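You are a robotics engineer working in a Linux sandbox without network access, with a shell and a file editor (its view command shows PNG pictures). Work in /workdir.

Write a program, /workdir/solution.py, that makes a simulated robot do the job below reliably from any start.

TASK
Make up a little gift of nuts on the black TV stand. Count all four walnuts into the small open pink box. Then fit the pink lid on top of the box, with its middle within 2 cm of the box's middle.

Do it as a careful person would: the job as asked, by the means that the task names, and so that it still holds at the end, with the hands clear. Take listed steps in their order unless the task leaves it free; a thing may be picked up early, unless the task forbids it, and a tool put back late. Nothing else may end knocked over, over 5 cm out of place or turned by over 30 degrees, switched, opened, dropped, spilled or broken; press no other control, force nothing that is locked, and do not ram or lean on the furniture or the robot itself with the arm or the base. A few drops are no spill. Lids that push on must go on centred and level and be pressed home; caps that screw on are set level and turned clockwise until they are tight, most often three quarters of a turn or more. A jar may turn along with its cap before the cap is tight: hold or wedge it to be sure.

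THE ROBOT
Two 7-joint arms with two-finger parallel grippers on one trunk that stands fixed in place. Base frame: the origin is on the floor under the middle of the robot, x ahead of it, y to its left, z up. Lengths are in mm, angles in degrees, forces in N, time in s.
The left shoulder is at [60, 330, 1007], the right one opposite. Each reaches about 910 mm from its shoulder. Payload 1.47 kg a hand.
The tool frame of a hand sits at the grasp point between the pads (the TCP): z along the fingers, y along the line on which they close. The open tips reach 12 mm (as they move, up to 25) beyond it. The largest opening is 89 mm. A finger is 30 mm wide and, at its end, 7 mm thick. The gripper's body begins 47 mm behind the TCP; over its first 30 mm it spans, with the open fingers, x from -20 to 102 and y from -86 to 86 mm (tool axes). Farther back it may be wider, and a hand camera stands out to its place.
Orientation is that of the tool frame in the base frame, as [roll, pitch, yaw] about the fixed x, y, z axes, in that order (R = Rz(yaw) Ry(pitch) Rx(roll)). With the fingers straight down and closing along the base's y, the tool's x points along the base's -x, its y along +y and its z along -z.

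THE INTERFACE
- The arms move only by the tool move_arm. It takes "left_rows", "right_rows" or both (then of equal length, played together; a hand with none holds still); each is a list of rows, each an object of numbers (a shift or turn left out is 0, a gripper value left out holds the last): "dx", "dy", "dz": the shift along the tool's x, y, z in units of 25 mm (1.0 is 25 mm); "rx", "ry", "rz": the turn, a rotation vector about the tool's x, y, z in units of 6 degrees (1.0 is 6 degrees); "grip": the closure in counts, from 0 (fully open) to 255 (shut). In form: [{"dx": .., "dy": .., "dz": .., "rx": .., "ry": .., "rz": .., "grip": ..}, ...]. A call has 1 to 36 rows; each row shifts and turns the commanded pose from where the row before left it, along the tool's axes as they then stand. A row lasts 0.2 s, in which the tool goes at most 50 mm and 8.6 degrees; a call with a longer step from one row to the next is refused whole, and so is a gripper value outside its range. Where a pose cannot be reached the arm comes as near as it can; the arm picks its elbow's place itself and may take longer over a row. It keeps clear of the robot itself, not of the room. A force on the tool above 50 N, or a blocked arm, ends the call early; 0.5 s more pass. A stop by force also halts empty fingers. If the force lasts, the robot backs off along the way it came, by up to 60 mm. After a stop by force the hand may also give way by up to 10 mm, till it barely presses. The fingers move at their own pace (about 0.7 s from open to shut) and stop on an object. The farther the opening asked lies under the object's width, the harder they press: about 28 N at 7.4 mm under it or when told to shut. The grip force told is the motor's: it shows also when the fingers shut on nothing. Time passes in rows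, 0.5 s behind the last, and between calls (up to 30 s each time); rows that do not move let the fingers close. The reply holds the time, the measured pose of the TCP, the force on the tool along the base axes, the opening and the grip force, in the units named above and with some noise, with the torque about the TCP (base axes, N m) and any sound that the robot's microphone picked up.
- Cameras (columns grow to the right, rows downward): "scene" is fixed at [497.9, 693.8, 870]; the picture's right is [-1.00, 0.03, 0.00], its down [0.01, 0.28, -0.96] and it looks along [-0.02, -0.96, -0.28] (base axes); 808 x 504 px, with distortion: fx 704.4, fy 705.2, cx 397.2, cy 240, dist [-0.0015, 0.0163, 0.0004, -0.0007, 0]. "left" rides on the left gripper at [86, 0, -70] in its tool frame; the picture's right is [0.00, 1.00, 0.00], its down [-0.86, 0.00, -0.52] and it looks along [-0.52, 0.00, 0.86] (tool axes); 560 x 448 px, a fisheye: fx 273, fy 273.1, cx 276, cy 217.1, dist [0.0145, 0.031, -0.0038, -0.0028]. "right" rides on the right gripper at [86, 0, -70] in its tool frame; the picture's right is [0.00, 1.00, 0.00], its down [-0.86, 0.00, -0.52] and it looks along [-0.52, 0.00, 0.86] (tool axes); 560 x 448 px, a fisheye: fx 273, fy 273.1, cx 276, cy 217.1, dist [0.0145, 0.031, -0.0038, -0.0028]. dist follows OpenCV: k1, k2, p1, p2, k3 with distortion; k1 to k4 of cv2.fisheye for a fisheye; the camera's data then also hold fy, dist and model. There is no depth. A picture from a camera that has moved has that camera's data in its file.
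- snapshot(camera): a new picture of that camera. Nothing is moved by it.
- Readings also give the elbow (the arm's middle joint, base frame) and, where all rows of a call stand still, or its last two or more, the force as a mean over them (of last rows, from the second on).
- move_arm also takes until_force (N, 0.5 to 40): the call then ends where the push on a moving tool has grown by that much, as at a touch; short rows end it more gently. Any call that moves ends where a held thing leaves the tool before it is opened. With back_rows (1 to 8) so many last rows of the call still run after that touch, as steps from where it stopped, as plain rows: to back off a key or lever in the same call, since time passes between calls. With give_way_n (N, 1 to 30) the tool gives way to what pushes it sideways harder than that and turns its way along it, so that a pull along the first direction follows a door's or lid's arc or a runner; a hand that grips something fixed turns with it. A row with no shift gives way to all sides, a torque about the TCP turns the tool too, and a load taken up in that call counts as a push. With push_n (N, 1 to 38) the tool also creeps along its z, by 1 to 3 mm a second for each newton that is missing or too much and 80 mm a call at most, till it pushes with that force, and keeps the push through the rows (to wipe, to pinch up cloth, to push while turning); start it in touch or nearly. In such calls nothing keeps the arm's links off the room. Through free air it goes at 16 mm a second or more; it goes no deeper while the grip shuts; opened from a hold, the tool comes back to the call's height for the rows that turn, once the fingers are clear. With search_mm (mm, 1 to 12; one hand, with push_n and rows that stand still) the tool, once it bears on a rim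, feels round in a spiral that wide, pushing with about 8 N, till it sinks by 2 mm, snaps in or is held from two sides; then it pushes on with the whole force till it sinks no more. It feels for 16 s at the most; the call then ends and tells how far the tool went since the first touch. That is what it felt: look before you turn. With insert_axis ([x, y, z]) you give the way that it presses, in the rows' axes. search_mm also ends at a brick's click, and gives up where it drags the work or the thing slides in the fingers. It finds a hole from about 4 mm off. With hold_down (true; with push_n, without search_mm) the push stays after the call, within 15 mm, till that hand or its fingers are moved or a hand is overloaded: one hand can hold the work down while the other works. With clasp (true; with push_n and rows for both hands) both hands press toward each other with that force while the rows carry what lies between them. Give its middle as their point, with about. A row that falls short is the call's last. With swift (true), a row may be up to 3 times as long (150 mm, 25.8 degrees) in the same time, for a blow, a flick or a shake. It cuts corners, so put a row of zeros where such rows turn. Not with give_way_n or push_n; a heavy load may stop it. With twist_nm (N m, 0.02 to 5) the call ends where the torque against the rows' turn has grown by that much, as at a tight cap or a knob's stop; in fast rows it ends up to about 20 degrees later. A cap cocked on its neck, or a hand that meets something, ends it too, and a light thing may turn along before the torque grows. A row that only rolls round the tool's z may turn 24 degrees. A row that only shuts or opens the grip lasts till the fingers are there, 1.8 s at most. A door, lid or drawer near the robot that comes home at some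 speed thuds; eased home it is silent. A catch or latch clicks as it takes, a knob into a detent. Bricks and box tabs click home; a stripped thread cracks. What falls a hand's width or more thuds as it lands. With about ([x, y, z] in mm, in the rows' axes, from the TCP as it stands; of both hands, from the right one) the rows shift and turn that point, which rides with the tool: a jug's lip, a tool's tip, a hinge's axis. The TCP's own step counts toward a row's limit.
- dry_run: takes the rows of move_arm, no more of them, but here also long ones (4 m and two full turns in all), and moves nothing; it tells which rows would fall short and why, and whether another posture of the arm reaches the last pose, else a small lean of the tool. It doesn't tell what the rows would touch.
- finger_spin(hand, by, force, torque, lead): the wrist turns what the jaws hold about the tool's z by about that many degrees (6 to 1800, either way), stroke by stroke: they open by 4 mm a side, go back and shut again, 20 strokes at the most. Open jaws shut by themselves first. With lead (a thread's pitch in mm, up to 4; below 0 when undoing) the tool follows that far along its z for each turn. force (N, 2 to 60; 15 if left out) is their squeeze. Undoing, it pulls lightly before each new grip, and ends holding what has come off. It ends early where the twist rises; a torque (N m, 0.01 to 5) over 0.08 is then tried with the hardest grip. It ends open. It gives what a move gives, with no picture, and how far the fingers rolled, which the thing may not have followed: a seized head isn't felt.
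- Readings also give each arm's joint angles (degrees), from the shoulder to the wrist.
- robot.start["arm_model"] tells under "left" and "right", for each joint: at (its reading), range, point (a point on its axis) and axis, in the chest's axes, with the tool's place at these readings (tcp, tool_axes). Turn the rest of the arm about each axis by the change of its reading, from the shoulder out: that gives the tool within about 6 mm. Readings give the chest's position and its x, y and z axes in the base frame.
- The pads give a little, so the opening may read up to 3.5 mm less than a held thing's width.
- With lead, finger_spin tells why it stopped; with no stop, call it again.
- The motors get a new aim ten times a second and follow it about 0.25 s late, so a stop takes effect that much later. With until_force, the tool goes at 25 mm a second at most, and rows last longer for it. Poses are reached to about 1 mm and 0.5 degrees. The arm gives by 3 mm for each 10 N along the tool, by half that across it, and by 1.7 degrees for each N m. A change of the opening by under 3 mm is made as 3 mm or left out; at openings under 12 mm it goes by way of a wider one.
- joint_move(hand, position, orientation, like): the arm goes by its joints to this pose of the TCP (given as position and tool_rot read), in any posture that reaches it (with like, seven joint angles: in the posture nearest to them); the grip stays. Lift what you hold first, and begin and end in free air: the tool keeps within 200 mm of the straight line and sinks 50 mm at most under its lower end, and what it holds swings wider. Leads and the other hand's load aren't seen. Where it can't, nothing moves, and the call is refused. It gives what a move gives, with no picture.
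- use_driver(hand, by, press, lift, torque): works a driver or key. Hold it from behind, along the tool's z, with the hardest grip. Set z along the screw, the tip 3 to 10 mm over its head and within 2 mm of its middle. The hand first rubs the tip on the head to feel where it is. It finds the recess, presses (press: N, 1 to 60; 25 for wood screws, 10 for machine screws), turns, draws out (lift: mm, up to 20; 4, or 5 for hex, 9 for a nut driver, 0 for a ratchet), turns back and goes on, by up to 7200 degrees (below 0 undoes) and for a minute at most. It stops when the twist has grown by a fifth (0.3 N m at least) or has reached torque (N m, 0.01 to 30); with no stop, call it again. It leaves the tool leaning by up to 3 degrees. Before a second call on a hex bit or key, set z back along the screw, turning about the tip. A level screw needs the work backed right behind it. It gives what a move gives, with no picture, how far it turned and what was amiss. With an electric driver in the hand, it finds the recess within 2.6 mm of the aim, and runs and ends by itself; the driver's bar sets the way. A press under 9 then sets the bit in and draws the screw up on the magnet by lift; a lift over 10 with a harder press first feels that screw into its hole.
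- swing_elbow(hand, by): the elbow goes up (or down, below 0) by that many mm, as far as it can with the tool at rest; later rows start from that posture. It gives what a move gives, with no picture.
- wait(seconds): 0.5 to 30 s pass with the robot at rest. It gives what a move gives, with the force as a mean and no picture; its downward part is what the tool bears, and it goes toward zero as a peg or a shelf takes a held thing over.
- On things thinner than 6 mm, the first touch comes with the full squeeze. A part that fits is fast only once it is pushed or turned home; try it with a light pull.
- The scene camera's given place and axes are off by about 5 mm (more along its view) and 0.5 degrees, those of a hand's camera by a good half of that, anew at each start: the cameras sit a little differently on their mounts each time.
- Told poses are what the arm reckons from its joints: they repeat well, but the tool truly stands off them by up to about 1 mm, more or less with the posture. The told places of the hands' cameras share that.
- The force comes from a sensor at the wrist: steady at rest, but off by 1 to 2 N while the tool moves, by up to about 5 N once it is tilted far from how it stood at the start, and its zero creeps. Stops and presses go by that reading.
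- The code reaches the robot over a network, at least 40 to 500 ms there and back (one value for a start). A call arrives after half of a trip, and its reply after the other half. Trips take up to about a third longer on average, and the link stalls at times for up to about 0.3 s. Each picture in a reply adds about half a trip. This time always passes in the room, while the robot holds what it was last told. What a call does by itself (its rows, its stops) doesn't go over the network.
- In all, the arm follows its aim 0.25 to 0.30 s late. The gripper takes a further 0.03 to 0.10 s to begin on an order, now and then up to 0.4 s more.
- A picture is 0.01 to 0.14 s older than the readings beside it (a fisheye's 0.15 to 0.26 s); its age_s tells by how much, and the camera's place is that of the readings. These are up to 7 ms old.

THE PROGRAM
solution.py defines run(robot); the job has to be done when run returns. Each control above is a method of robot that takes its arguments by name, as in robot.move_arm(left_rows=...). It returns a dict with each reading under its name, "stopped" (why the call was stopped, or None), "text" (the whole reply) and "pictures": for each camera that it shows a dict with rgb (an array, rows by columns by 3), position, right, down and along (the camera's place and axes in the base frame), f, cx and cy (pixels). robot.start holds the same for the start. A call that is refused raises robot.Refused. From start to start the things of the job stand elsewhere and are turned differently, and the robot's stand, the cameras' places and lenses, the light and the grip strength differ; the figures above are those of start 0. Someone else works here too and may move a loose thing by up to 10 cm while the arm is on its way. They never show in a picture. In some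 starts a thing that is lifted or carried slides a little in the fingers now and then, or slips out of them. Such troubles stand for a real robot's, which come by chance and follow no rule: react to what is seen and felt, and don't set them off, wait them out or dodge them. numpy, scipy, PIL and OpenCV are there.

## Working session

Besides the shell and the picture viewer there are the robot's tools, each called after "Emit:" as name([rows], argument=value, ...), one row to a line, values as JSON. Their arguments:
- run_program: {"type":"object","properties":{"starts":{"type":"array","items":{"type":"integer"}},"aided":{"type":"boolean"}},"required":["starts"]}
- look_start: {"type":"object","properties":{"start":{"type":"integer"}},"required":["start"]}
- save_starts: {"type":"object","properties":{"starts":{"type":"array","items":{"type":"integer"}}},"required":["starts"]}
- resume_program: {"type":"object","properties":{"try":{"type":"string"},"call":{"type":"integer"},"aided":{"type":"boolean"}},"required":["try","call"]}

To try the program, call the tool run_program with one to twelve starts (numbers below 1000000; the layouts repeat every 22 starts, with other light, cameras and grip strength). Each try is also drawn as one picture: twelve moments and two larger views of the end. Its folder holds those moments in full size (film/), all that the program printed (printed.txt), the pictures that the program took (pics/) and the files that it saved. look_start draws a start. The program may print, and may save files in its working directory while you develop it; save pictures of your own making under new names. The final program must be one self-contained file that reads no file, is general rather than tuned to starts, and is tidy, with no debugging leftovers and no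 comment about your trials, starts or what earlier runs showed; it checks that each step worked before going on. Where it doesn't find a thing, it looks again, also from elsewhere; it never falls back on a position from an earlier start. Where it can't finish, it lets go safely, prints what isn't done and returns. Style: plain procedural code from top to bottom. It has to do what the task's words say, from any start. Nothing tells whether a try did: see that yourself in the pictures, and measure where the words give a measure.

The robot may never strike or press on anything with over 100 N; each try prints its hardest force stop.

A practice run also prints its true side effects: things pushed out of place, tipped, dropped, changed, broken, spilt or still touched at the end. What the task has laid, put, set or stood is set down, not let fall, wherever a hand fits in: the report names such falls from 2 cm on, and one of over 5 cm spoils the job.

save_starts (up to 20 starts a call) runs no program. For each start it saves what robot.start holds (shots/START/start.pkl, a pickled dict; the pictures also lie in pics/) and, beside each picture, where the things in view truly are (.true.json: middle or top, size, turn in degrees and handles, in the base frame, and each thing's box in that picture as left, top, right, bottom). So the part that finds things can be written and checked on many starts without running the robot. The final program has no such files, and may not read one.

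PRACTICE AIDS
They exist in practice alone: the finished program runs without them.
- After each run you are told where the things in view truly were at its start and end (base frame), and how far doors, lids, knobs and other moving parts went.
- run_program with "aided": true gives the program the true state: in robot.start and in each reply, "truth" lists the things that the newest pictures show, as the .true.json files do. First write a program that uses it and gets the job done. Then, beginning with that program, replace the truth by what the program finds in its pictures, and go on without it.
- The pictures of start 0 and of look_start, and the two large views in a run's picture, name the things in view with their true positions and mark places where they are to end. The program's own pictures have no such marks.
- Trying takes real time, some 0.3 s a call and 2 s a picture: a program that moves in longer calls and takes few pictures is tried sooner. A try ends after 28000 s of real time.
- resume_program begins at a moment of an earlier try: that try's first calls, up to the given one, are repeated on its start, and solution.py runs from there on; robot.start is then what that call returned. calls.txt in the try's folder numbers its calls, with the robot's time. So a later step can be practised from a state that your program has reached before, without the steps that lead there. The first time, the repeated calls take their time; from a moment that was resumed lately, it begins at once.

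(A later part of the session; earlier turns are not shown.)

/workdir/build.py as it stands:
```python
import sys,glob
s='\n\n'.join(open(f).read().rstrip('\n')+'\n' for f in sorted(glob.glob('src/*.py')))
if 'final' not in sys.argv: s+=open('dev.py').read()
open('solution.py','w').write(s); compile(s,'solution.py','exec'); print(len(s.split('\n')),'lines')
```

```bash
cd /workdir && cat src/f_motion.py src/g_watch.py
```

```text
# ---------------------------------------------------------------- moving

def note(reply):
    world["reading"].update(reply)
    return reply


def joints_now(hand):
    return np.array(world["reading"][hand + "_joint angles"], float)


def gap_now(hand):
    return float(world["reading"][hand + "_finger_gap"])


def tool_now(hand):
    return pose(*world["reading"][hand + "_position"], *world["reading"][hand + "_tool_rot"][::-1])


def bearing(hand):
    return world["reading"][hand + "_wrist_force"][2]


def set_gap(robot, hand, gap):
    """Drive the fingers toward an opening (0 grips) and return the one they reach."""
    counts = 255 if gap == 0 else int(np.clip(round((89.4 - gap) / 0.3535), 0, 255))
    note(robot.move_arm(**{hand + "_rows": [{"grip": counts}]}))
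    return gap_now(hand)


def check_load(hand):
    if world[hand]["load"] is not None and gap_now(hand) < 0.65 * world[hand]["width"]:
        world[hand]["load"] = None
        world["slips"].append(tool_now(hand))
        raise Trouble("a thing slipped out of the fingers")


def move(robot, hand, poses, step=20.0, **options):
    """Move the tool straight through the poses, by so many mm a row. Returns whether it was stopped."""
    rows, here = [], tool_now(hand)
    for goal in poses:
        turn = Rotation.from_matrix(here[:3, :3].T @ goal[:3, :3]).as_rotvec(degrees=True)
        way = goal[:3, 3] - here[:3, 3]
        count = int(max(norm(way) / step, norm(turn) / min(5, step))) + 1
        for i in range(count):
            axes = here[:3, :3] @ Rotation.from_rotvec(turn * i / count, degrees=True).as_matrix()
            values = np.concatenate([way @ axes / 25, turn / 6]) / count
            rows.append(dict(zip(("dx", "dy", "dz", "rx", "ry", "rz"), values.tolist())))
        here = goal
    for first in range(0, len(rows), 36):
        stopped = note(robot.move_arm(**{hand + "_rows": rows[first:first + 36]}, **options))["stopped"]
        check_load(hand)
        if stopped:
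            return True
    return False


def push_down(robot, hand, force, depth):
    """Press straight down with a force, sinking by the depth at most, and ease off again.

    The arm yields sideways under load, so every step also steers back to the spot. Returns whether the tool bore on
    something.
    """
    start, idle = tool_now(hand)[:3, 3], bearing(hand)
    ordered = np.zeros(3)
    for _ in range(24):
        missing, gone = force - (bearing(hand) - idle), tool_now(hand)[:3, 3] - start
        if missing < 1 or gone[2] < -depth:
            break
        step = np.append(-gone[:2], -np.clip(0.5 * missing, 1.5, 5))
        ordered += step
        if move(robot, hand, [shifted(tool_now(hand), step)], 2.5):
            return True
    move(robot, hand, [shifted(tool_now(hand), tool_now(hand)[:3, 3] - start - ordered)], 4)
    return missing < force / 2


def withdraw(robot, hand, poses):
    """Go back along a stroke, from wherever on it the tool has come to."""
    height = tool_now(hand)[2, 3]
    move(robot, hand, [frame for frame in poses[:0:-1] if frame[2, 3] > height + 8] + [poses[0]], 15)


def judge_routes(hand, routes, solids, steps):
    """Costs of routes (n, k, 7) through joint space, and the room at each step along them."""
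    path = routes[:, :-1, None] + np.diff(routes, axis=1)[:, :, None] * np.arange(steps)[:, None] / steps
    path = np.concatenate([path.reshape(len(routes), -1, 7), routes[:, -1:]], 1)
    links, tools, _, _ = forward(hand, path.reshape(-1, 7))
    load = world[hand]["load"]
    tips = apply(tools, [(0, 0, 25)])[:, 0]
    room = np.minimum(clearance(arm_balls(hand, links), ARM_BALLS[:, 4], solids),
                      hand_clearance(hand, tools, hand_balls(gap_now(hand), load), solids))
    weight = 1 + 0.012 * np.maximum(30 - room, 0) ** 2 + 0.006 * np.maximum(RIM + 20 - tips[:, 2], 0) ** 2
    if load is not None:
        weight += (np.maximum(60 - inside_stand(tips), 0) + np.maximum(tips[:, 2] - (RIM + 25), 0)) / 25
        weight += 3 * (norm(tips[:, :2] - world["bowl"][:2]) < BOWL_RADIUS) * (tips[:, 2] > BOWL_RIM)
    weight, room = weight.reshape(len(routes), -1), room.reshape(len(routes), -1)
    length = norm(np.diff(tips.reshape(len(routes), -1, 3), axis=1)) + norm(np.diff(path, axis=1))
    return (length * (weight[:, 1:] + weight[:, :-1]) / 2).sum(1), room


def seed_routes(hand, line, spread):
    """The straight line in joint space, and routes that bow back or up from it, all along or right at its ends."""
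    tools = forward(hand, line)[1]
    tools[:, :3, 3] = np.linspace(tools[0, :3, 3], tools[-1, :3, 3], len(line))
    back, up, kind = combinations((0, 50, 120, 220), (-40, 0, 50, 120, 200), range(4))
    bulge = np.stack([-back, rng.normal(0, 2 * spread, len(back)) * (kind > 1), up], 1) @ world["stand"][:3, :3].T
    stops = np.where((kind % 2 == 0)[:, None], (1, 2, 3), (0, 2, 4))
    goals = shifted(tools[stops], bulge[:, None] * np.array([0.8, 1, 0.8])[:, None])
    seeds = line[stops] + rng.normal(0, 1.5 * spread, (len(back), 1, 7)) * (kind > 1)[:, None, None]
    routes = np.tile(line, (len(back) + 1, 1, 1))
    routes[1:, 1:-1] = reach(hand, goals.reshape(-1, 4, 4), seeds.reshape(-1, 7), 6)[0].reshape(-1, 3, 7)
    return routes


def roomy(room, wanted):
    """Whether routes keep the room wanted, except close to ends that are tighter than that themselves."""
    ramp = np.linspace(-3, 100, room.shape[1])
    return (room > np.minimum(np.minimum(room[:, :1] + ramp, room[:, -1:] + ramp[::-1]), wanted)).all(1)


def plan_route(hand, goal, solids):
    """The postures to pass on the way to a goal posture, the goal last."""
    line = np.linspace(joints_now(hand), goal, 5)
    room = judge_routes(hand, line[None], solids, 12)[1]
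    tips = forward(hand, line)[1][:, :3, 3]
    bow = norm(tips - np.linspace(tips[0], tips[-1], 5)).max()
    high = world[hand]["load"] is None and tips[:, 2].min() > RIM + 20
    if bow < 12 and roomy(room, np.clip(room[0, [0, -1]].min() - 1, 8, 28)) or high and bow < 60 and room.min() > 28:
        return line[-1:]
    for spread in (8, 16, 30):
        routes = seed_routes(hand, line, spread)
        for noise in spread * np.array([1, 0.7, 0.5, 0.35, 0.25, 0]):
            routes = routes[np.argsort(judge_routes(hand, routes, solids, 5 + spread // 4)[0])[:5]]
            if noise:
                varied = np.repeat(routes, 12, 0)
                varied[:, 1:-1] += noise * (rng.normal(size=(60, 1, 7)) * rng.random((60, 3, 1))
                                            + 0.3 * rng.normal(size=(60, 3, 7))) * (0.5, 0.5, 1, 0.7, 1, 1, 1)
                varied[:, 1:-1] = varied[:, 1:-1].clip(JOINT_LOW, JOINT_HIGH)
                routes = np.concatenate([routes, varied])
        cost, room = judge_routes(hand, routes, solids, 24)
        cost[~roomy(room, 8)] = np.inf
        if np.isfinite(cost.min()):
            return routes[np.argmin(cost), 1:]
    raise Trouble("there is no free way for the %s arm" % hand)


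def short_legs(hand, first, last, solids):
    """Cut a leg so short that it keeps its room, whether the robot goes by its joints or leads the tool straight."""
    tools = forward(hand, np.linspace(first, last, 9))[1]
    ends = Rotation.from_matrix(tools[[0, -1], :3, :3]).as_euler("ZYX", degrees=True)
    angles = np.linspace(ends[0], ends[0] + wrap(ends[1] - ends[0]), 9)
    straight = pose(*np.linspace(tools[0, :3, 3], tools[-1, :3, 3], 9).T, *angles.T)
    outline = hand_balls(gap_now(hand), world[hand]["load"])[:, :3]
    stray = norm(apply(straight, outline) - apply(tools, outline)).max(1)
    room = judge_routes(hand, np.array([[first, last]]), solids, 8)[1][0]
    if (stray < np.maximum(0.4 * room, 4)).all() or np.abs(last - first).max() < 12:
        return [last]
    middle = (first + last) / 2
    return short_legs(hand, first, middle, solids) + short_legs(hand, middle, last, solids)


def go_by_joints(robot, hand, joints, frame=None, splits=2):
    """One leg of a route; a leg that the robot refuses is taken in halves."""
    goal = forward(hand, joints[None])[1][0] if frame is None else frame
    try:
        reply = note(robot.joint_move(hand=hand, position=goal[:3, 3].tolist(), like=joints.tolist(),
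                                      orientation=Rotation.from_matrix(goal[:3, :3]).as_euler("xyz", True).tolist()))
    except robot.Refused as refusal:
        if not splits:
            raise Trouble("the %s arm cannot go there: %s" % (hand, refusal))
        go_by_joints(robot, hand, (joints + joints_now(hand)) / 2, None, splits - 1)
        go_by_joints(robot, hand, joints, frame, splits - 1)
        return
    check_load(hand)
    if reply["stopped"]:
        world["caution"] = min(world["caution"] + 3, 9)
        raise Trouble("the %s arm was stopped on its way: %s" % (hand, reply["stopped"]))


def travel(robot, plan):
    hand = plan["hand"]
    solids = furniture() + loose_things() + other_arm(hand)
    route = [joints_now(hand), *plan_route(hand, plan["joints"], solids)]
    legs = [joints for first, last in zip(route, route[1:]) for joints in short_legs(hand, first, last, solids)]
    world[hand]["parked"] = False
    for joints in legs[:-1]:
        go_by_joints(robot, hand, joints)
    go_by_joints(robot, hand, legs[-1], plan["poses"][0])


def park(robot, hand):
    if not world[hand]["parked"]:
        travel(robot, world[hand]["park"])
        world[hand]["parked"] = True
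        set_gap(robot, hand, OPEN)


def approach(robot, plan, purpose):
    """Clear the other arm away and bring a hand to the beginning of its planned stroke."""
    if plan is None:
        raise Trouble("no hand can get there to " + purpose)
    park(robot, HANDS[plan["hand"] == "left"])
    travel(robot, plan)
# ---------------------------------------------------------------- keeping track

def look(robot, hand):
    """A picture from a hand's camera, once the arm has come to rest."""
    note(robot.wait(seconds=0.5))
    check_load(hand)
    return make_view(hand, note(robot.snapshot(camera=hand))["pictures"][hand])


def look_from(robot, plan):
    """Go to a viewpoint and take a picture, with empty fingers opened out of the way."""
    approach(robot, plan, "have a look")
    if world[plan["hand"]]["load"] is None and gap_now(plan["hand"]) < 80:
        set_gap(robot, plan["hand"], OPEN)
    return look(robot, plan["hand"])


def look_at(robot, hand, target, earlier=(), distance=230.0):
    return look_from(robot, plan_look(hand, target, distance, earlier))


def in_sight(view, point, things):
    """Whether the picture would show something at that point."""
    eye = camera_frame(view)[:3, 3]
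    line = np.linspace(point, eye, 24)[2:]
    around = project(view, point + 10 * np.vstack([np.eye(3), -np.eye(3)]))
    return sample(view["free"], around).min() > 0.5 and clearance(line, 0, furniture() + things) > 8


def measure(view, name, guesses):
    """The pose of the box or lid on the top that the picture bears out best, starting from some guesses; or None."""
    size, calibrated = BOX if name == "box" else LID, world[view["name"]]["calibrated"]
    fits = [fit_block([view], guess, size, FLAT, 1e-3 if calibrated else 1.0) for guess in guesses]
    most_doubt = 1 if calibrated else 6
    fits = [fit for fit in fits if fit["share"] > 0.62 and fit["worst"] > 0.25 and fit["doubt"] < most_doubt]
    return max(fits, key=lambda fit: fit["share"])["pose"] if fits else None


def track(view, name):
    """Find the box or lid in a picture, where it was or else anywhere on the top. Returns whether it is seen."""
    size, other, other_size = (BOX, "lid", LID) if name == "box" else (LID, "box", BOX)
    before = world[name]
    if name == "lid" and before is not None and on_box(before):
        fit = fit_block([view], before, LID, FLAT)
        if fit["share"] > 0.45 and fit["doubt"] < 2:
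            world["lid"] = fit["pose"]
            return True
    view = without_block(view, world[other], other_size)
    frame = None if before is None else measure(view, name, [before])
    if frame is None or before is not None and apart(frame, before) > 8:
        rough, score = search_block([view], size, TOP)
        frame = measure(view, name, rough @ pose(yaw=np.array([0, 90]))) if score > 0.45 else None
    if frame is None:
        return False
    if before is not None and abs(wrap(heading(frame) - heading(before))) > 90:
        frame = frame @ pose(yaw=180)
    moved = before is None or apart(frame, before) > 20
    way = apply(inverse(view["frame"]) @ frame, [(0, 0, size[2])])[0]
    if moved or norm(way) < 340 and norm(way[:2]) < 0.7 * way[2]:
        world[name] = frame
    if name == "box" and (world["box_home"] is None or not world["views"] and apart(frame, world["box_home"]) < 20):
        world["box_home"] = frame
    return True


def line_up(robot, plan, name, purpose):
    """Go to the beginning of a stroke and see that the box or lid is still there.

    Returns the small shift and turn that fit the stroke to it, or None if it has been moved.
    """
    approach(robot, plan, purpose)
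    hand, planned = plan["hand"], world[name]
    if not track(look(robot, hand), name):
        if not track(look_at(robot, hand, planned[:3, 3], distance=300), name):
            world[name] = None
            raise Trouble("the %s is not where it was" % name)
        if correction(planned, world[name]) is not None:
            approach(robot, plan, purpose)
    return correction(planned, world[name])


def correction(before, after):
    """The motion from a thing's planned pose to its measured one; None if they lie far apart."""
    turn = wrap(heading(after) - heading(before), 180)
    if norm(after[:3, 3] - before[:3, 3]) > 6 or abs(turn) > 4:
        return None
    return shifted(before @ pose(yaw=turn), after[:3, 3] - before[:3, 3]) @ inverse(before)


def locate_nut(nut):
    """Put a walnut where its sight lines meet, at the likelier of its two levels."""
    eyes, rays, errors = (np.array(values) for values in zip(*nut["sights"]))
    across = (np.eye(3) - rays[:, :, None] * rays[:, None]) / errors[:, None, None]
    rows = np.vstack([across.reshape(-1, 3), (0, 0, 1)])
    options = []
    for level in NUT_LEVELS:
        aims = np.append(across @ eyes[:, :, None], level)
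        point = np.linalg.lstsq(rows, aims, rcond=None)[0]
        off_tray = 0 if world["tray"] is None else clearance(point[None], 0, [tray_block(RIM)])
        unlikely = np.clip(off_tray if level == NUT_LEVELS[0] else 4 - off_tray, 0, 12)
        options.append((((rows @ point - aims) ** 2).sum() + unlikely, point))
    nut["at"] = min(options, key=lambda option: option[0])[1]


def track_nuts(view):
    """Bring the list of walnuts that lie on the stand up to date with a picture."""
    eye = camera_frame(view)[:3, 3]
    sights = [(ray, fill) for ray, fill in nut_rays(view) if not through_opening(eye, ray)]
    kept = []

    def add_sight(nut, ray, fill):
        error = 0.005 * norm(at_height(eye, ray, NUT_LEVELS[0]) - eye) + 12 * max(1.05 - fill, 0)
        error += 0 if world[view["name"]]["calibrated"] else 5
        nut["sights"] = [(*sight[:2], np.hypot(sight[2], 0.8)) for sight in nut["sights"]] + [(eye, ray, error)]
        locate_nut(nut)
        kept.append(nut)

    for nut in world["nuts"]:
        misses = [norm(np.cross(nut["at"] - eye, ray)) for ray, _ in sights]
        if min(misses, default=np.inf) < 18:
            ray, fill = sights.pop(int(np.argmin(misses)))
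            if min(misses) > 8 and fill > 1.05:
                nut["sights"] = [(*sight[:2], sight[2] + 3) for sight in nut["sights"]]
            add_sight(nut, ray, fill)
        elif not in_sight(view, nut["at"], loose_things([nut])):
            kept.append(nut)
    for ray, fill in sights:
        point = at_height(eye, ray, NUT_LEVELS[0])
        if fill > 0.55 and inside_stand(point) > 10 and all(norm(point - nut["at"]) > 26 for nut in kept):
            add_sight({"sights": [], "tried": []}, ray, fill)
    box = [] if world["box"] is None else [thing_block(world["box"], BOX, 0)]
    world["nuts"] = [nut for nut in kept if clearance(nut["at"][None], 0, box) > 0]


def track_all(view):
    for name in ("box", "lid"):
        track(view, name)
    track_nuts(view)
    if world["tray"] is None:
        find_tray([view])


def find_furniture(views):
    world["stand"], stand_score = find_stand(views)
    world["bowl"], bowl_score = find_bowl(views)
    return min(stand_score, bowl_score) > 0.3


def first_views(robot):
    """Find the stand and its bowl in the start's pictures, else in new ones with the hands turned on the spot."""
    views = [make_view(hand, robot.start["pictures"][hand]) for hand in HANDS]
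    if find_furniture(views):
        return views
    views.append(make_view("scene", robot.start["pictures"]["scene"]))
    turns = [25, -50]
    while not find_furniture(views):
        if not turns:
            raise Trouble("the TV stand and its bowl are not to be seen")
        turn = turns.pop(0)
        for hand in HANDS:
            move(robot, hand, [tool_now(hand) @ pose(yaw=turn)], 2, until_force=4)
            views.append(look(robot, hand))
    return views


def get_bearings(robot):
    """A first picture of the room and of the things on the stand."""
    world.update(reading=dict(robot.start), box=None, lid=None, tray=None, ball=None, nuts=[], slips=[], corners=[],
                 views=[], caution=0, boxed=0, lid_moves=0, surveyed=False, upturned=False, closed=False)
    for hand in HANDS:
        set_up_arm(hand, robot.start)
    views = first_views(robot)
    world["ball"] = find_ball(views)
    world["box"], world["lid"] = search_box_and_lid(views)
    world["box_home"] = world["box"]
    for view in views[:2]:
        track_nuts(view)
    find_tray(views)
    for hand in HANDS:
        world[hand]["park"] = plan_park(hand)
        if world[hand]["park"] is None:
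            raise Trouble("there is no room to park the %s arm" % hand)


def find_tray(views):
    """Find the tablet case: where it was, or else under the walnuts."""
    if world["tray"] is None and not world["nuts"]:
        return
    middle = np.mean([nut["at"] for nut in world["nuts"]], 0) if world["tray"] is None else world["tray"][:3, 3]
    outline = np.array([(1, 1), (1, -1), (-1, -1), (-1, 1)]) * TRAY[:2] / 2
    frame, score = match_outline(views, TOP + TRAY[2], outline, np.arange(0, 180, 3), middle, 70, 2.0)
    if score > 0.25 or world["tray"] is None:
        world["tray"] = shifted(frame, (0, 0, TOP))


def calibrate(robot, hand):
    """Find how the hand's camera really sits on its mount, from three unlike views of the box."""
    views, misses = [], []
    for _ in range(7):
        before = world["box"]
        view = look_at(robot, hand, apply(before, [(0, 0, 50)])[0], views + misses, 200)
        if not track(view, "box"):
            misses.append(view)
            if len(misses) > 1:
                world["box"] = None
                raise Trouble("the box is not where it was")
            continue
        track(view, "lid")
        views = views * int(apart(before, world["box"]) < 14) + [view]
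        if len(views) == 3:
            bare = [without_block(view, world["lid"], LID) for view in views]
            fit = fit_block(bare, world["box"], BOX, FLAT, 1.0)
            if fit["share"] > 0.8 and fit["doubt"] < 2:
                world[hand].update(mount=fit["mount"], calibrated=True)
                world.update(box=fit["pose"], views=views)
                return
            views = views[2:]
    raise Trouble("the views of the box do not agree")


def survey(robot, hand):
    """Two close views of the walnuts, which also show just where the stand and the things on it are."""
    views = []
    for _ in range(2):
        if world["nuts"]:
            views.append(look_at(robot, hand, np.mean([nut["at"] for nut in world["nuts"]], 0), views, 290))
            track_all(views[-1])
    if views:
        stand, stand_score = refine_stand(world["views"] + views, world["stand"])
        bowl, bowl_score = find_bowl(views)
        ball = find_ball(views)
        world["stand"] = stand if stand_score > 0.5 else world["stand"]
        world["bowl"] = bowl if bowl_score > 0.3 else world["bowl"]
        world["ball"] = ball if ball is not None else world["ball"]
        find_tray(views)
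        for nut in world["nuts"]:
            locate_nut(nut)
    world["surveyed"] = True


def search(robot, found):
    """Look over the whole top, part by part and from changing sides, until something has been found."""
    views = []
    for x, y in ((130, 60), (150, 260), (110, -130), (280, 60), (120, -290), (280, -150)) * 2:
        plan = best_of(plan_look, apply(world["stand"], [(x, y, TOP)])[0], 300.0, views[-6:])
        if plan is not None:
            views.append(look_from(robot, plan))
            track_all(views[-1])
            if found(views[-1]):
                return True
    return False
```

```bash
cd /workdir && cat dev.py resume.py ds.py t21.py && wc -l runs/029_start206/log.txt && cut -c1-220 runs/029_start206/log.txt | tail -90
```

```text
# ======== development logging (not part of the final program)
import time as _time, pickle as _pickle, traceback as _tb
_log = open('log.txt', 'w')
np.set_printoptions(suppress=True, precision=1, linewidth=200)
_depth = [0]
def _p(*a):
    _log.write('%6.1f ' % world.get('reading', {}).get('time_s', 0) + '  ' * _depth[0] + ' '.join(map(str, a)) + '\n'); _log.flush()
def _f(fr):
    if fr is None: return 'None'
    e = Rotation.from_matrix(fr[:3, :3]).as_euler('xyz', degrees=True)
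    return '(%.1f %.1f %.1f | y%.1f p%.1f r%.1f)' % (*fr[:3, 3], e[2], e[1], e[0])
def _truth(name):
    return [t for t in world['reading'].get('truth', []) if t['name'] == name]
def _ts(name):
    return ' TRUE ' + ' '.join('%s y%s t%s' % (t['centre'], t['yaw'], t['tilt']) for t in _truth(name)) if _truth(name) else ''
def _wrap(name, before=None, after=None):
    fn = globals()[name]
    def w(*a, **k):
        if before: _p('>', name, before(*a, **k))
        _depth[0] += 1; t0 = _time.process_time()
        try: r = fn(*a, **k)
        except Exception as e:
            _depth[0] -= 1
            if before: _p('!', name, repr(e))
            if not isinstance(e, Trouble) and before: _p(_tb.format_exc())
            raise
        _depth[0] -= 1
        if after:
            s = after(r, *a, **k)
            if s is not None: _p('=', name, s, '[%.1fs]' % (_time.process_time() - t0) if _time.process_time() - t0 > 1 else '')
        return r
    globals()[name] = w
def _pl(p): return 'None' if p is None else '%s cost %.0f end %s' % (p['hand'], p['cost'], _f(p['poses'][-1]))
def _nuts():
    o = []
    for n in world['nuts']:
        T = [np.array(t['centre']) for t in _truth('walnut')]
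        o.append(str(n['at']) + ('d%s' % min((n['at'] - t for t in T), key=norm) if T else ''))
    return ' '.join(o)
for _n in ('calibrate', 'survey', 'box_nut', 'lay_lid', 'park'):
    _wrap(_n, lambda r, h, *a: h if _n else '') if _n != 'park' else None
for _n in ('shift_next_nut', 'slide_box', 'drag_lid', 'put_lid_on', 'close_box', 'search', 'put_down', 'take_lid', 'examine_lid', 'find_lid', 'tip_lid'):
    _wrap(_n, lambda *a: '')
_wrap('push_down', lambda r, h, f, d: '%s %.1f' % (f, d), lambda r, *a: r)
_wrap('press_lid', lambda *a: '', lambda r, *a: r)
_wrap('pick_nut', lambda r, n, p: '%s seat %s %s' % (n['at'], p['seat'], _pl(p)))
_wrap('get_bearings', None, lambda *a: 'stand %s bowl %s ball %s box %s lid %s tray %s nuts %s' % (_f(world['stand']), world['bowl'], world['ball'], _f(world['box']), _f(world['lid']), _f(world['tray']), _nuts()))
_wrap('calibrate', None, lambda r, robot, h: 'mount %s box %s %s' % (np.round(world[h]['mount'], 2).tolist(), _f(world['box']), _ts('bead box')))
_wrap('survey', None, lambda *a: 'bowl %s %s tray %s %s nuts %s' % (world['bowl'], _ts('pedestal bowl'), _f(world['tray']), _ts('tablet case'), _nuts()))
_wrap('track', None, lambda r, v, n, *a: '%s %s %s%s' % (n, r, _f(world[n]), _ts('bead box' if n == 'box' else 'bead box lid')))
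_wrap('track_nuts', None, lambda r, v: _nuts() + ' inbox %d' % sum(through_opening(camera_frame(v)[:3, 3], ray) for ray, _ in nut_rays(v)))
_wrap('measure_hold', None, lambda r, v, h: '%s lid %s %s' % (_f(r), _f(None if r is None else v['tool'] @ r), _ts('bead box lid')))
_wrap('examine_lid', None, lambda r, *a: '%s %s up%d %s box%s' % (r, _f(world['lid']), world['upturned'], _ts('bead box lid'), _ts('bead box')))
_wrap('approach', lambda r, p, why: why + ' ' + _pl(p))
_wrap('plan_route', None, lambda r, h, g, s: '%s legs %d room %.0f' % (h, len(r), judge_routes(h, np.vstack([joints_now(h), r])[None], s, 20)[1].min()))
_wrap('nut_share', None, lambda r, *a: '%.2f' % r)
_wrap('fit_block', None, lambda r, v, f, size, free, *a: ('%d views share %.2f worst %.2f doubt %.2f' % (len(v), r['share'], r['worst'], r['doubt'])) if len(v) > 1 or free is not FLAT else None)
_wrap('set_gap', None, lambda r, robot, h, g: '%.0f -> %.1f' % (g, r))
_wrap('move', None, lambda r, robot, h, poses, *a, **k: '%s %s want %s at %s F %s gap %.1f %s' % (r, k.get('until_force', ''), poses[-1][:3, 3], _f(tool_now(h)), world['reading'][h + '_wrist_force'], gap_now(h), (world['reading'].get('stopped') or '')[:90]))
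_views = []
def _keep(r, robot, h):
    _views.append(_pickle.dumps({k: v for k, v in world.items() if k not in ('reading', 'views')} | {'reading': {k: v for k, v in world['reading'].items() if k != 'pictures'}}))
    _pickle.dump(_views, open('worlds.pkl', 'wb'))
    return '#%d %s' % (len(_views) - 1, _f(r['tool']))
_wrap('look', None, _keep)
_note = note
def note(reply):
    for line in reply.get('text', '').split('\n'):
        if 'leant' in line or 'sound' in line.lower() or 'heard' in line.lower() or 'microphone' in line.lower(): _p('SOUND', line[:200])
    return _note(reply)
_print = print
def print(*a):
    _p('PRINT', *a); _print(*a)
"""resume.py RUN look_index body-file : solution.py that goes on from that look with the world restored"""
import sys,pickle,base64,zlib,subprocess,glob
d=glob.glob('runs/'+sys.argv[1])[0]; i=int(sys.argv[2])
W=pickle.loads(pickle.load(open(d+'/worlds.pkl','rb'))[i]); W.pop('reading')
calls=[l.split()[0] for l in open(d+'/calls.txt') if 'snapshot' in l]
subprocess.run([sys.executable,'build.py'],stdout=subprocess.DEVNULL)
body=open(sys.argv[3]).read() if len(sys.argv)>3 else 'def body(robot):\n    _run(robot)\n'
open('solution.py','a').write('''
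_run = run
def get_bearings(robot): pass
def run(robot):
    import base64, zlib
    world.update(dict(caution=0, views=[], upturned=False, lid_moves=1) | _pickle.loads(zlib.decompress(base64.b64decode(%r))), reading=dict(robot.start))
    note(robot.wait(seconds=0.5))
    body(robot)
'''%base64.b64encode(zlib.compress(pickle.dumps(W))).decode()+body)
print('call',calls[i])
import glob,pickle,json,sys,copy,numpy as np
from PIL import Image
exec('\n'.join(open(f).read() for f in sorted(glob.glob('src/*.py'))))
np.set_printoptions(suppress=True,precision=1,linewidth=200)
def files(d): return [f for f in sorted(glob.glob(d+'/pics/*.png'),key=lambda f:int(f.split('/')[-1].split('_')[0])) if not f.split('/')[-1].startswith('000')]
_W={}; __all__=None; del __all__
def load(d,i):
    if d not in _W: _W[d]=(pickle.load(open(d+'/worlds.pkl','rb')),files(d))
    W,F=_W[d]; world.clear(); world.update(dict(caution=0,views=[],upturned=False,lid_moves=1)|pickle.loads(W[i])); f=F[i]
    p=json.load(open(f[:-4]+'.json')); p['rgb']=np.array(Image.open(f).convert('RGB'))
    return make_view(f[:-4].split('_')[-1],p),p
def count(d): return len(pickle.load(open(d+'/worlds.pkl','rb')))
def truth(name): return [t for t in world['reading'].get('truth',[]) if t['name']==name]
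def tpose(name):
    t=truth({'box':'bead box','lid':'bead box lid'}[name])
    return pose(*t[0]['centre'][:2],t[0]['centre'][2]-t[0]['size'][2]/2,t[0]['yaw']) if t else None
def draw(view,p,frame=None,size=None,label=''):
    im=(255*(p['rgb']/255.)**.8).astype(np.uint8); m=(im*.5).astype(np.uint8); m[view['pink']]=(255,120,160); m[view['tan']]=(220,200,0); m[view['free']==0,2]=160
    if frame is not None:
        for q in project(view,apply(frame,block_edges(size,10)[0])): cv2.circle(m,tuple(q.astype(int).tolist()),1,(0,255,255),-1)
        tr=trace_outline(view,frame,size,3,None)
        for q in tr[1][tr[3]]: cv2.circle(m,tuple(q.astype(int).tolist()),1,(0,255,0),-1)
    cv2.putText(im,label,(4,16),0,.5,(0,255,0),1)
    return np.hstack([im,m])
def sheet(ims,cols=2,scale=.85):
    ims=ims+[ims[0]*0]*(-len(ims)%cols); o=np.vstack([np.hstack(ims[i:i+cols]) for i in range(0,len(ims),cols)])
    Image.fromarray(cv2.resize(o,None,fx=scale,fy=scale,interpolation=cv2.INTER_AREA)).save('m1.png')
from ds import *
ims=[]
for a in sys.argv[1:]:
    d,i=a.split(':'); v,p=load(glob.glob('runs/'+d+'*')[0],int(i)); ims.append(draw(v,p,label=a))
sheet(ims,2,.75)
274 runs/029_start206/log.txt
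 300.9     = move False  want [619.6  78.  498.1] at (619.9 77.0 500.7 | y-64.2 p-0.2 r180.0) F [-0.4, -0.9, 5.8] gap 36.4  
 302.7     = move False  want [619.9  77.  542.7] at (618.4 78.0 539.7 | y-64.2 p0.0 r-179.7) F [-0.4, 0.1, -0.1] gap 35.9  
 304.1     = look #29 (618.7 77.8 539.7 | y-64.2 p0.0 r-179.7) 
 304.1     = track box False (735.3 0.2 460.0 | y22.8 p-0.0 r0.0) 
 304.1     = track lid False (619.7 78.5 460.0 | y40.5 p0.0 r-0.0) 
 304.1     = track_nuts  inbox 1 
 304.1 > put_lid_on 
 304.1   > take_lid 
 304.1     > approach take the lid left cost 8 end (599.7 61.4 485.7 | y40.5 p-45.0 r180.0)
 304.1       = plan_route left legs 4 room 36 
 318.0     = look #30 (580.7 45.4 545.3 | y40.4 p-45.0 r-179.9) 
 318.0     = track lid True (614.9 86.1 460.0 | y97.3 p-0.0 r-0.0) 
 318.0   ! take_lid Trouble('the lid is not where it was')
 318.0 ! put_lid_on Trouble('the lid is not where it was')
 318.0 PRINT Setback: the lid is not where it was.
 318.0 > put_lid_on 
 318.0   > drag_lid 
 318.0     > approach draw the lid nearer left cost 4 end (614.9 86.1 540.3 | y37.3 p-0.0 r180.0)
 318.0       = plan_route left legs 4 room 36 
 328.1     = look #31 (614.9 85.9 540.1 | y97.1 p0.2 r-179.9) 
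 328.1     = track lid True (614.6 85.0 460.0 | y97.3 p-0.0 r-0.0) 
 329.9     = set_gap 36 -> 35.9 
 332.2     = move False 4 want [614.6  85.  508.3] at (614.7 84.6 508.9 | y97.6 p0.0 r179.9) F [-0.8, -0.1, 0.2] gap 35.9  
 335.3     = move True 3 want [614.6  85.  492.3] at (615.1 84.8 500.6 | y97.6 p0.0 r179.9) F [-0.4, 0.1, 0.5] gap 35.9 stopped in row 11 (left hand): the force on the tool changed by as much as was asked; the  
 339.5     = move False  want [614.6  85.  498.1] at (615.2 84.8 500.6 | y37.2 p-0.1 r180.0) F [0.8, 0.1, 3.8] gap 36.4  
 341.2     = move False  want [615.2  84.8 542.6] at (613.6 85.3 539.9 | y37.2 p0.0 r-179.9) F [-0.1, -0.1, 0.0] gap 35.9  
 342.6     = look #32 (614.0 85.1 540.0 | y37.2 p0.0 r-179.9) 
 342.6     = track box True (735.3 0.2 460.0 | y22.8 p-0.0 r0.0) 
 342.6     = track lid False (614.9 86.1 460.0 | y37.3 p-0.0 r-0.0) 
 342.6     = track_nuts  inbox 0 
 342.6 > put_lid_on 
 342.6   > take_lid 
 342.6     > approach take the lid left cost 7 end (593.9 70.1 485.7 | y37.3 p-45.0 r180.0)
 342.6       = plan_route left legs 4 room 36 
 352.0     = look #33 (574.3 55.1 545.3 | y37.1 p-44.9 r-179.9) 
 352.0     = track lid True (612.7 89.3 460.0 | y95.6 p-0.0 r-0.0) 
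 352.0   ! take_lid Trouble('the lid is not where it was')
 352.0 ! put_lid_on Trouble('the lid is not where it was')
 352.0 PRINT Setback: the lid is not where it was.
 352.0 > put_lid_on 
 352.0   > drag_lid 
 352.0     > approach draw the lid nearer left cost 4 end (612.7 89.3 540.3 | y35.6 p-0.0 r180.0)
 352.0       = plan_route left legs 4 room 36 
 362.2     = look #34 (612.3 89.2 540.5 | y95.3 p-0.1 r179.9) 
 362.2     = track lid True (612.5 88.3 460.0 | y95.6 p-0.0 r-0.0) 
 363.9     = set_gap 36 -> 35.9 
 366.2     = move False 4 want [612.5  88.3 508.3] at (613.2 88.5 508.5 | y95.8 p-0.1 r179.9) F [-0.4, 0.0, -0.2] gap 35.9  
 369.4     = move True 3 want [612.5  88.3 492.3] at (613.7 88.3 500.9 | y95.8 p-0.1 r180.0) F [-0.3, 0.0, -0.2] gap 35.9 stopped in row 11 (left hand): the force on the tool changed by as much as was asked; the  
 372.9     = move False  want [612.5  88.3 498.4] at (611.8 87.4 500.6 | y35.7 p0.1 r179.9) F [-2.7, -0.5, 7.1] gap 36.4  
 374.6     = move False  want [611.8  87.4 542.6] at (611.0 89.0 539.9 | y35.7 p0.2 r179.7) F [-0.5, 0.0, -0.1] gap 35.9  
 376.1     = look #35 (611.5 88.9 539.9 | y35.7 p0.2 r179.7) 
 376.1     = track box True (735.3 0.2 460.0 | y22.8 p-0.0 r0.0) 
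 376.1     = track lid False (612.7 89.3 460.0 | y35.6 p-0.0 r-0.0) 
 376.1     = track_nuts  inbox 0 
 376.1 > put_lid_on 
 376.1   > take_lid 
 376.1     > approach take the lid left cost 9 end (591.3 74.0 485.7 | y35.6 p-45.0 r180.0)
 376.1       = plan_route left legs 4 room 36 
 385.4     = look #36 (571.2 59.7 545.2 | y35.7 p-44.8 r179.9) 
 385.4     = track lid True (614.7 91.1 460.0 | y93.8 p-0.0 r-0.0) 
 385.4   ! take_lid Trouble('the lid is not where it was')
 385.4 ! put_lid_on Trouble('the lid is not where it was')
 385.4 PRINT Setback: the lid is not where it was.
 385.4 > put_lid_on 
 385.4   > drag_lid 
 385.4     > approach draw the lid nearer left cost 5 end (614.7 91.1 540.3 | y48.8 p-0.0 r180.0)
 385.4       = plan_route left legs 4 room 36 
 395.9     = look #37 (614.8 91.2 540.7 | y108.9 p0.0 r179.9) 
 395.9     = track lid True (614.6 90.1 460.0 | y93.7 p-0.0 r-0.0) 
 397.7     = set_gap 36 -> 35.9 
 399.9     = move False 4 want [614.6  90.1 508.3] at (614.7 90.2 507.8 | y108.9 p0.0 r179.9) F [-0.8, 0.1, 0.0] gap 35.9  
 402.8     = move True 3 want [614.6  90.1 492.3] at (614.9 90.2 500.8 | y108.4 p-0.1 r-179.7) F [-0.5, 0.4, 0.1] gap 35.9 stopped in row 10 (left hand): the force on the tool changed by as much as was asked; the  
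 406.3     = move False  want [614.6  90.1 498.3] at (615.5 89.6 500.6 | y48.9 p0.0 r180.0) F [-1.3, -0.5, 5.1] gap 36.4  
 408.1     = move False  want [615.5  89.6 542.6] at (613.9 90.0 539.8 | y49.0 p0.0 r180.0) F [-1.0, 0.3, -0.4] gap 35.9  
 409.5     = look #38 (614.0 90.0 540.4 | y49.0 p0.0 r180.0) 
 409.5     = track box True (735.3 0.2 460.0 | y22.8 p-0.0 r0.0) 
 409.5     = track lid False (614.7 91.1 460.0 | y33.8 p-0.0 r-0.0) 
 409.5     = track_nuts  inbox 0 
 409.5 > put_lid_on 
 409.5   > take_lid 
 409.5     > approach take the lid left cost 9 end (592.8 76.4 485.7 | y33.8 p-45.0 r180.0)
 409.5       = plan_route left legs 4 room 30 
 418.9     = look #39 (572.1 62.6 545.7 | y33.9 p-44.9 r179.8) 
 418.9     = track lid True (614.7 95.6 460.0 | y92.2 p-0.0 r-0.0) 
 418.9   ! take_lid Trouble('the lid is not where it was')
 418.9 ! put_lid_on Trouble('the lid is not where it was')
 418.9 PRINT Setback: the lid is not where it was.
 418.9 = plan_route left legs 4 room 39 
 429.9 = set_gap 89 -> 88.9 
 429.9 PRINT Not done: 4 of 4 walnuts are in the box, and the lid is not fitted.
```

```bash
cd /workdir && grep -n "drag_lid" runs/*/log.txt | grep '>' | cut -c1-80; grep -n "put_lid_on" runs/029_start206/log.txt | head -2; sed -n '1,3p;150,186p' runs/029_start206/log.txt | cut -c1-260; ls runs/029_start206
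```

```text
runs/010_start3/log.txt:180: 284.2   > drag_lid 
runs/011_start0/log.txt:239: 320.6   > drag_lid 
runs/012_start10/log.txt:174: 225.2   > drag_lid 
runs/012_start10/log.txt:369: 510.6   > drag_lid 
runs/012_start10/log.txt:374: 510.6   > drag_lid 
runs/012_start10/log.txt:379: 510.6   > drag_lid 
runs/012_start10/log.txt:384: 510.6   > drag_lid 
runs/012_start10/log.txt:389: 510.6   > drag_lid 
runs/012_start7/log.txt:179: 230.5   > drag_lid 
runs/012_start7/log.txt:194: 256.8   > drag_lid 
runs/012_start8/log.txt:179: 207.8   > drag_lid 
runs/013_start10/log.txt:161: 214.9   > drag_lid 
runs/013_start16/log.txt:194: 242.9   > drag_lid 
runs/017_start104/log.txt:194: 252.7   > drag_lid 
runs/017_start110/log.txt:159: 190.0   > drag_lid 
runs/017_start135/log.txt:166: 217.1   > drag_lid 
runs/017_start139/log.txt:179: 251.7   > drag_lid 
runs/017_start139/log.txt:190: 273.3   > drag_lid 
runs/024_start20/log.txt:501: 665.6   > drag_lid 
runs/024_start20/log.txt:506: 665.6   > drag_lid 
runs/024_start20/log.txt:511: 665.6   > drag_lid 
runs/024_start20/log.txt:516: 665.6   > drag_lid 
runs/024_start20/log.txt:521: 665.6   > drag_lid 
runs/024_start5/log.txt:398: 410.8   > drag_lid 
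runs/024_start5/log.txt:403: 410.8   > drag_lid 
runs/024_start5/log.txt:408: 410.8   > drag_lid 
runs/024_start5/log.txt:413: 410.8   > drag_lid 
runs/024_start5/log.txt:418: 410.8   > drag_lid 
runs/026_start1/log.txt:39:  43.9   > drag_lid 
runs/026_start14/log.txt:84:  85.7   > drag_lid 
runs/029_start201/log.txt:163: 274.3   > drag_lid 
runs/029_start201/log.txt:172: 282.4   > drag_lid 
runs/029_start205/log.txt:179: 256.6   > drag_lid 
runs/029_start206/log.txt:157: 247.0   > drag_lid 
runs/029_start206/log.txt:171: 265.8   > drag_lid 
runs/029_start206/log.txt:201: 318.0   > drag_lid 
runs/029_start206/log.txt:225: 352.0   > drag_lid 
runs/029_start206/log.txt:249: 385.4   > drag_lid 
runs/029_start208/log.txt:164: 219.3   > drag_lid 
156: 247.0 > put_lid_on 
168: 265.8 ! put_lid_on Trouble('the lid is not where it was')
   0.0   = track_nuts [ 475.1 -164.3  487. ] [ 524.5 -177.8  487. ] [ 435.1 -235.8  487. ] [ 475.7 -282.1  487. ] inbox 0 
   0.0   = track_nuts [ 474.2 -165.8  487. ] [ 524.5 -177.8  487. ] [ 433.7 -237.2  487. ] [ 475.7 -282.1  487. ] inbox 0 
   0.0 = get_bearings stand (424.9 -172.2 0.0 | y-24.0 p0.0 r0.0) bowl [ 483. -423.    0.] ball [ 360.1 -395.4  491. ] box (733.5 -0.8 460.0 | y22.2 p0.0 r0.0) lid (622.6 81.8 460.0 | y102.6 p0.0 r0.0) tray (475.0 -221.7 460.0 | y75.0 p0.0 r0.0) nuts [ 474.2 -
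 244.3     = move False  want [724.6  15.7 585.9] at (724.2 15.5 585.5 | y-67.5 p-27.0 r-170.0) F [-0.7, -0.5, -0.8] gap 40.8  
 245.6     = set_gap 16 -> 16.9 
 247.0   = look #24 (724.3 15.7 585.5 | y-67.5 p-27.0 r-169.9) 
 247.0   = track box True (735.3 0.2 460.0 | y22.8 p-0.0 r0.0) 
 247.0   = track lid True (609.6 83.4 460.0 | y100.1 p0.0 r-0.0) 
 247.0   = track_nuts  inbox 1 
 247.0 > put_lid_on 
 247.0   > drag_lid 
 247.0     > approach draw the lid nearer left cost 3 end (609.6 83.4 540.3 | y-124.9 p0.0 r-180.0)
 247.0       = plan_route left legs 4 room 16 
 256.0     = look #25 (609.6 83.8 540.6 | y-64.9 p0.0 r-179.9) 
 256.0     = track lid False (609.6 83.4 460.0 | y100.1 p0.0 r-0.0) 
 256.0     > approach have a look left cost 4 end (577.4 95.1 656.3 | y-20.0 p-30.0 r180.0)
 256.0       = plan_route left legs 4 room 36 
 264.4     = set_gap 89 -> 88.4 
 265.8     = look #26 (577.5 95.0 656.4 | y-19.8 p-30.0 r180.0) 
 265.8     = track lid True (619.7 78.5 460.0 | y100.5 p0.0 r-0.0) 
 265.8   ! drag_lid Trouble('the lid is not where it was')
 265.8 ! put_lid_on Trouble('the lid is not where it was')
 265.8 PRINT Setback: the lid is not where it was.
 265.8 > put_lid_on 
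 265.8   > drag_lid 
 265.8     > approach draw the lid nearer left cost 4 end (619.7 78.5 540.3 | y-64.5 p-0.0 r-180.0)
 265.8       = plan_route left legs 4 room 48 
 275.4     = look #27 (619.6 78.2 540.6 | y-4.5 p0.0 r-180.0) 
 275.4     = track lid False (619.7 78.5 460.0 | y100.5 p0.0 r-0.0) 
 275.4     > approach have a look left cost 3 end (587.6 90.2 656.3 | y-20.0 p-30.0 r180.0)
 275.4       = plan_route left legs 4 room 49 
 283.6     = look #28 (587.4 90.3 656.4 | y-20.2 p-30.1 r180.0) 
 283.6     = track lid True (619.6 78.0 460.0 | y100.5 p0.0 r0.0) 
 283.6     > approach draw the lid nearer left cost 4 end (619.7 78.5 540.3 | y-64.5 p-0.0 r-180.0)
 283.6       = plan_route left legs 4 room 48 
 291.9     = set_gap 36 -> 35.9 
 294.1     = move False 4 want [619.6  78.  508.3] at (619.3 77.4 508.6 | y-4.5 p0.0 r179.9) F [-0.7, 0.1, 0.0] gap 35.9  
 297.2     = move True 3 want [619.6  78.  492.3] at (620.1 77.6 500.6 | y-4.5 p0.1 r-180.0) F [-0.7, 0.3, 0.0] gap 35.9 stopped in row 11 (left hand): the force on the tool changed by as much as was asked; the  
 300.9     = move False  want [619.6  78.  498.1] at (619.9 77.0 500.7 | y-64.2 p-0.2 r180.0) F [-0.4, -0.9, 5.8] gap 36.4  
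 302.7     = move False  want [619.9  77.  542.7] at (618.4 78.0 539.7 | y-64.2 p0.0 r-179.7) F [-0.4, 0.1, -0.1] gap 35.9  
calls.txt
film
film.png
log.txt
pics
printed.txt
solution.py
worlds.pkl
```

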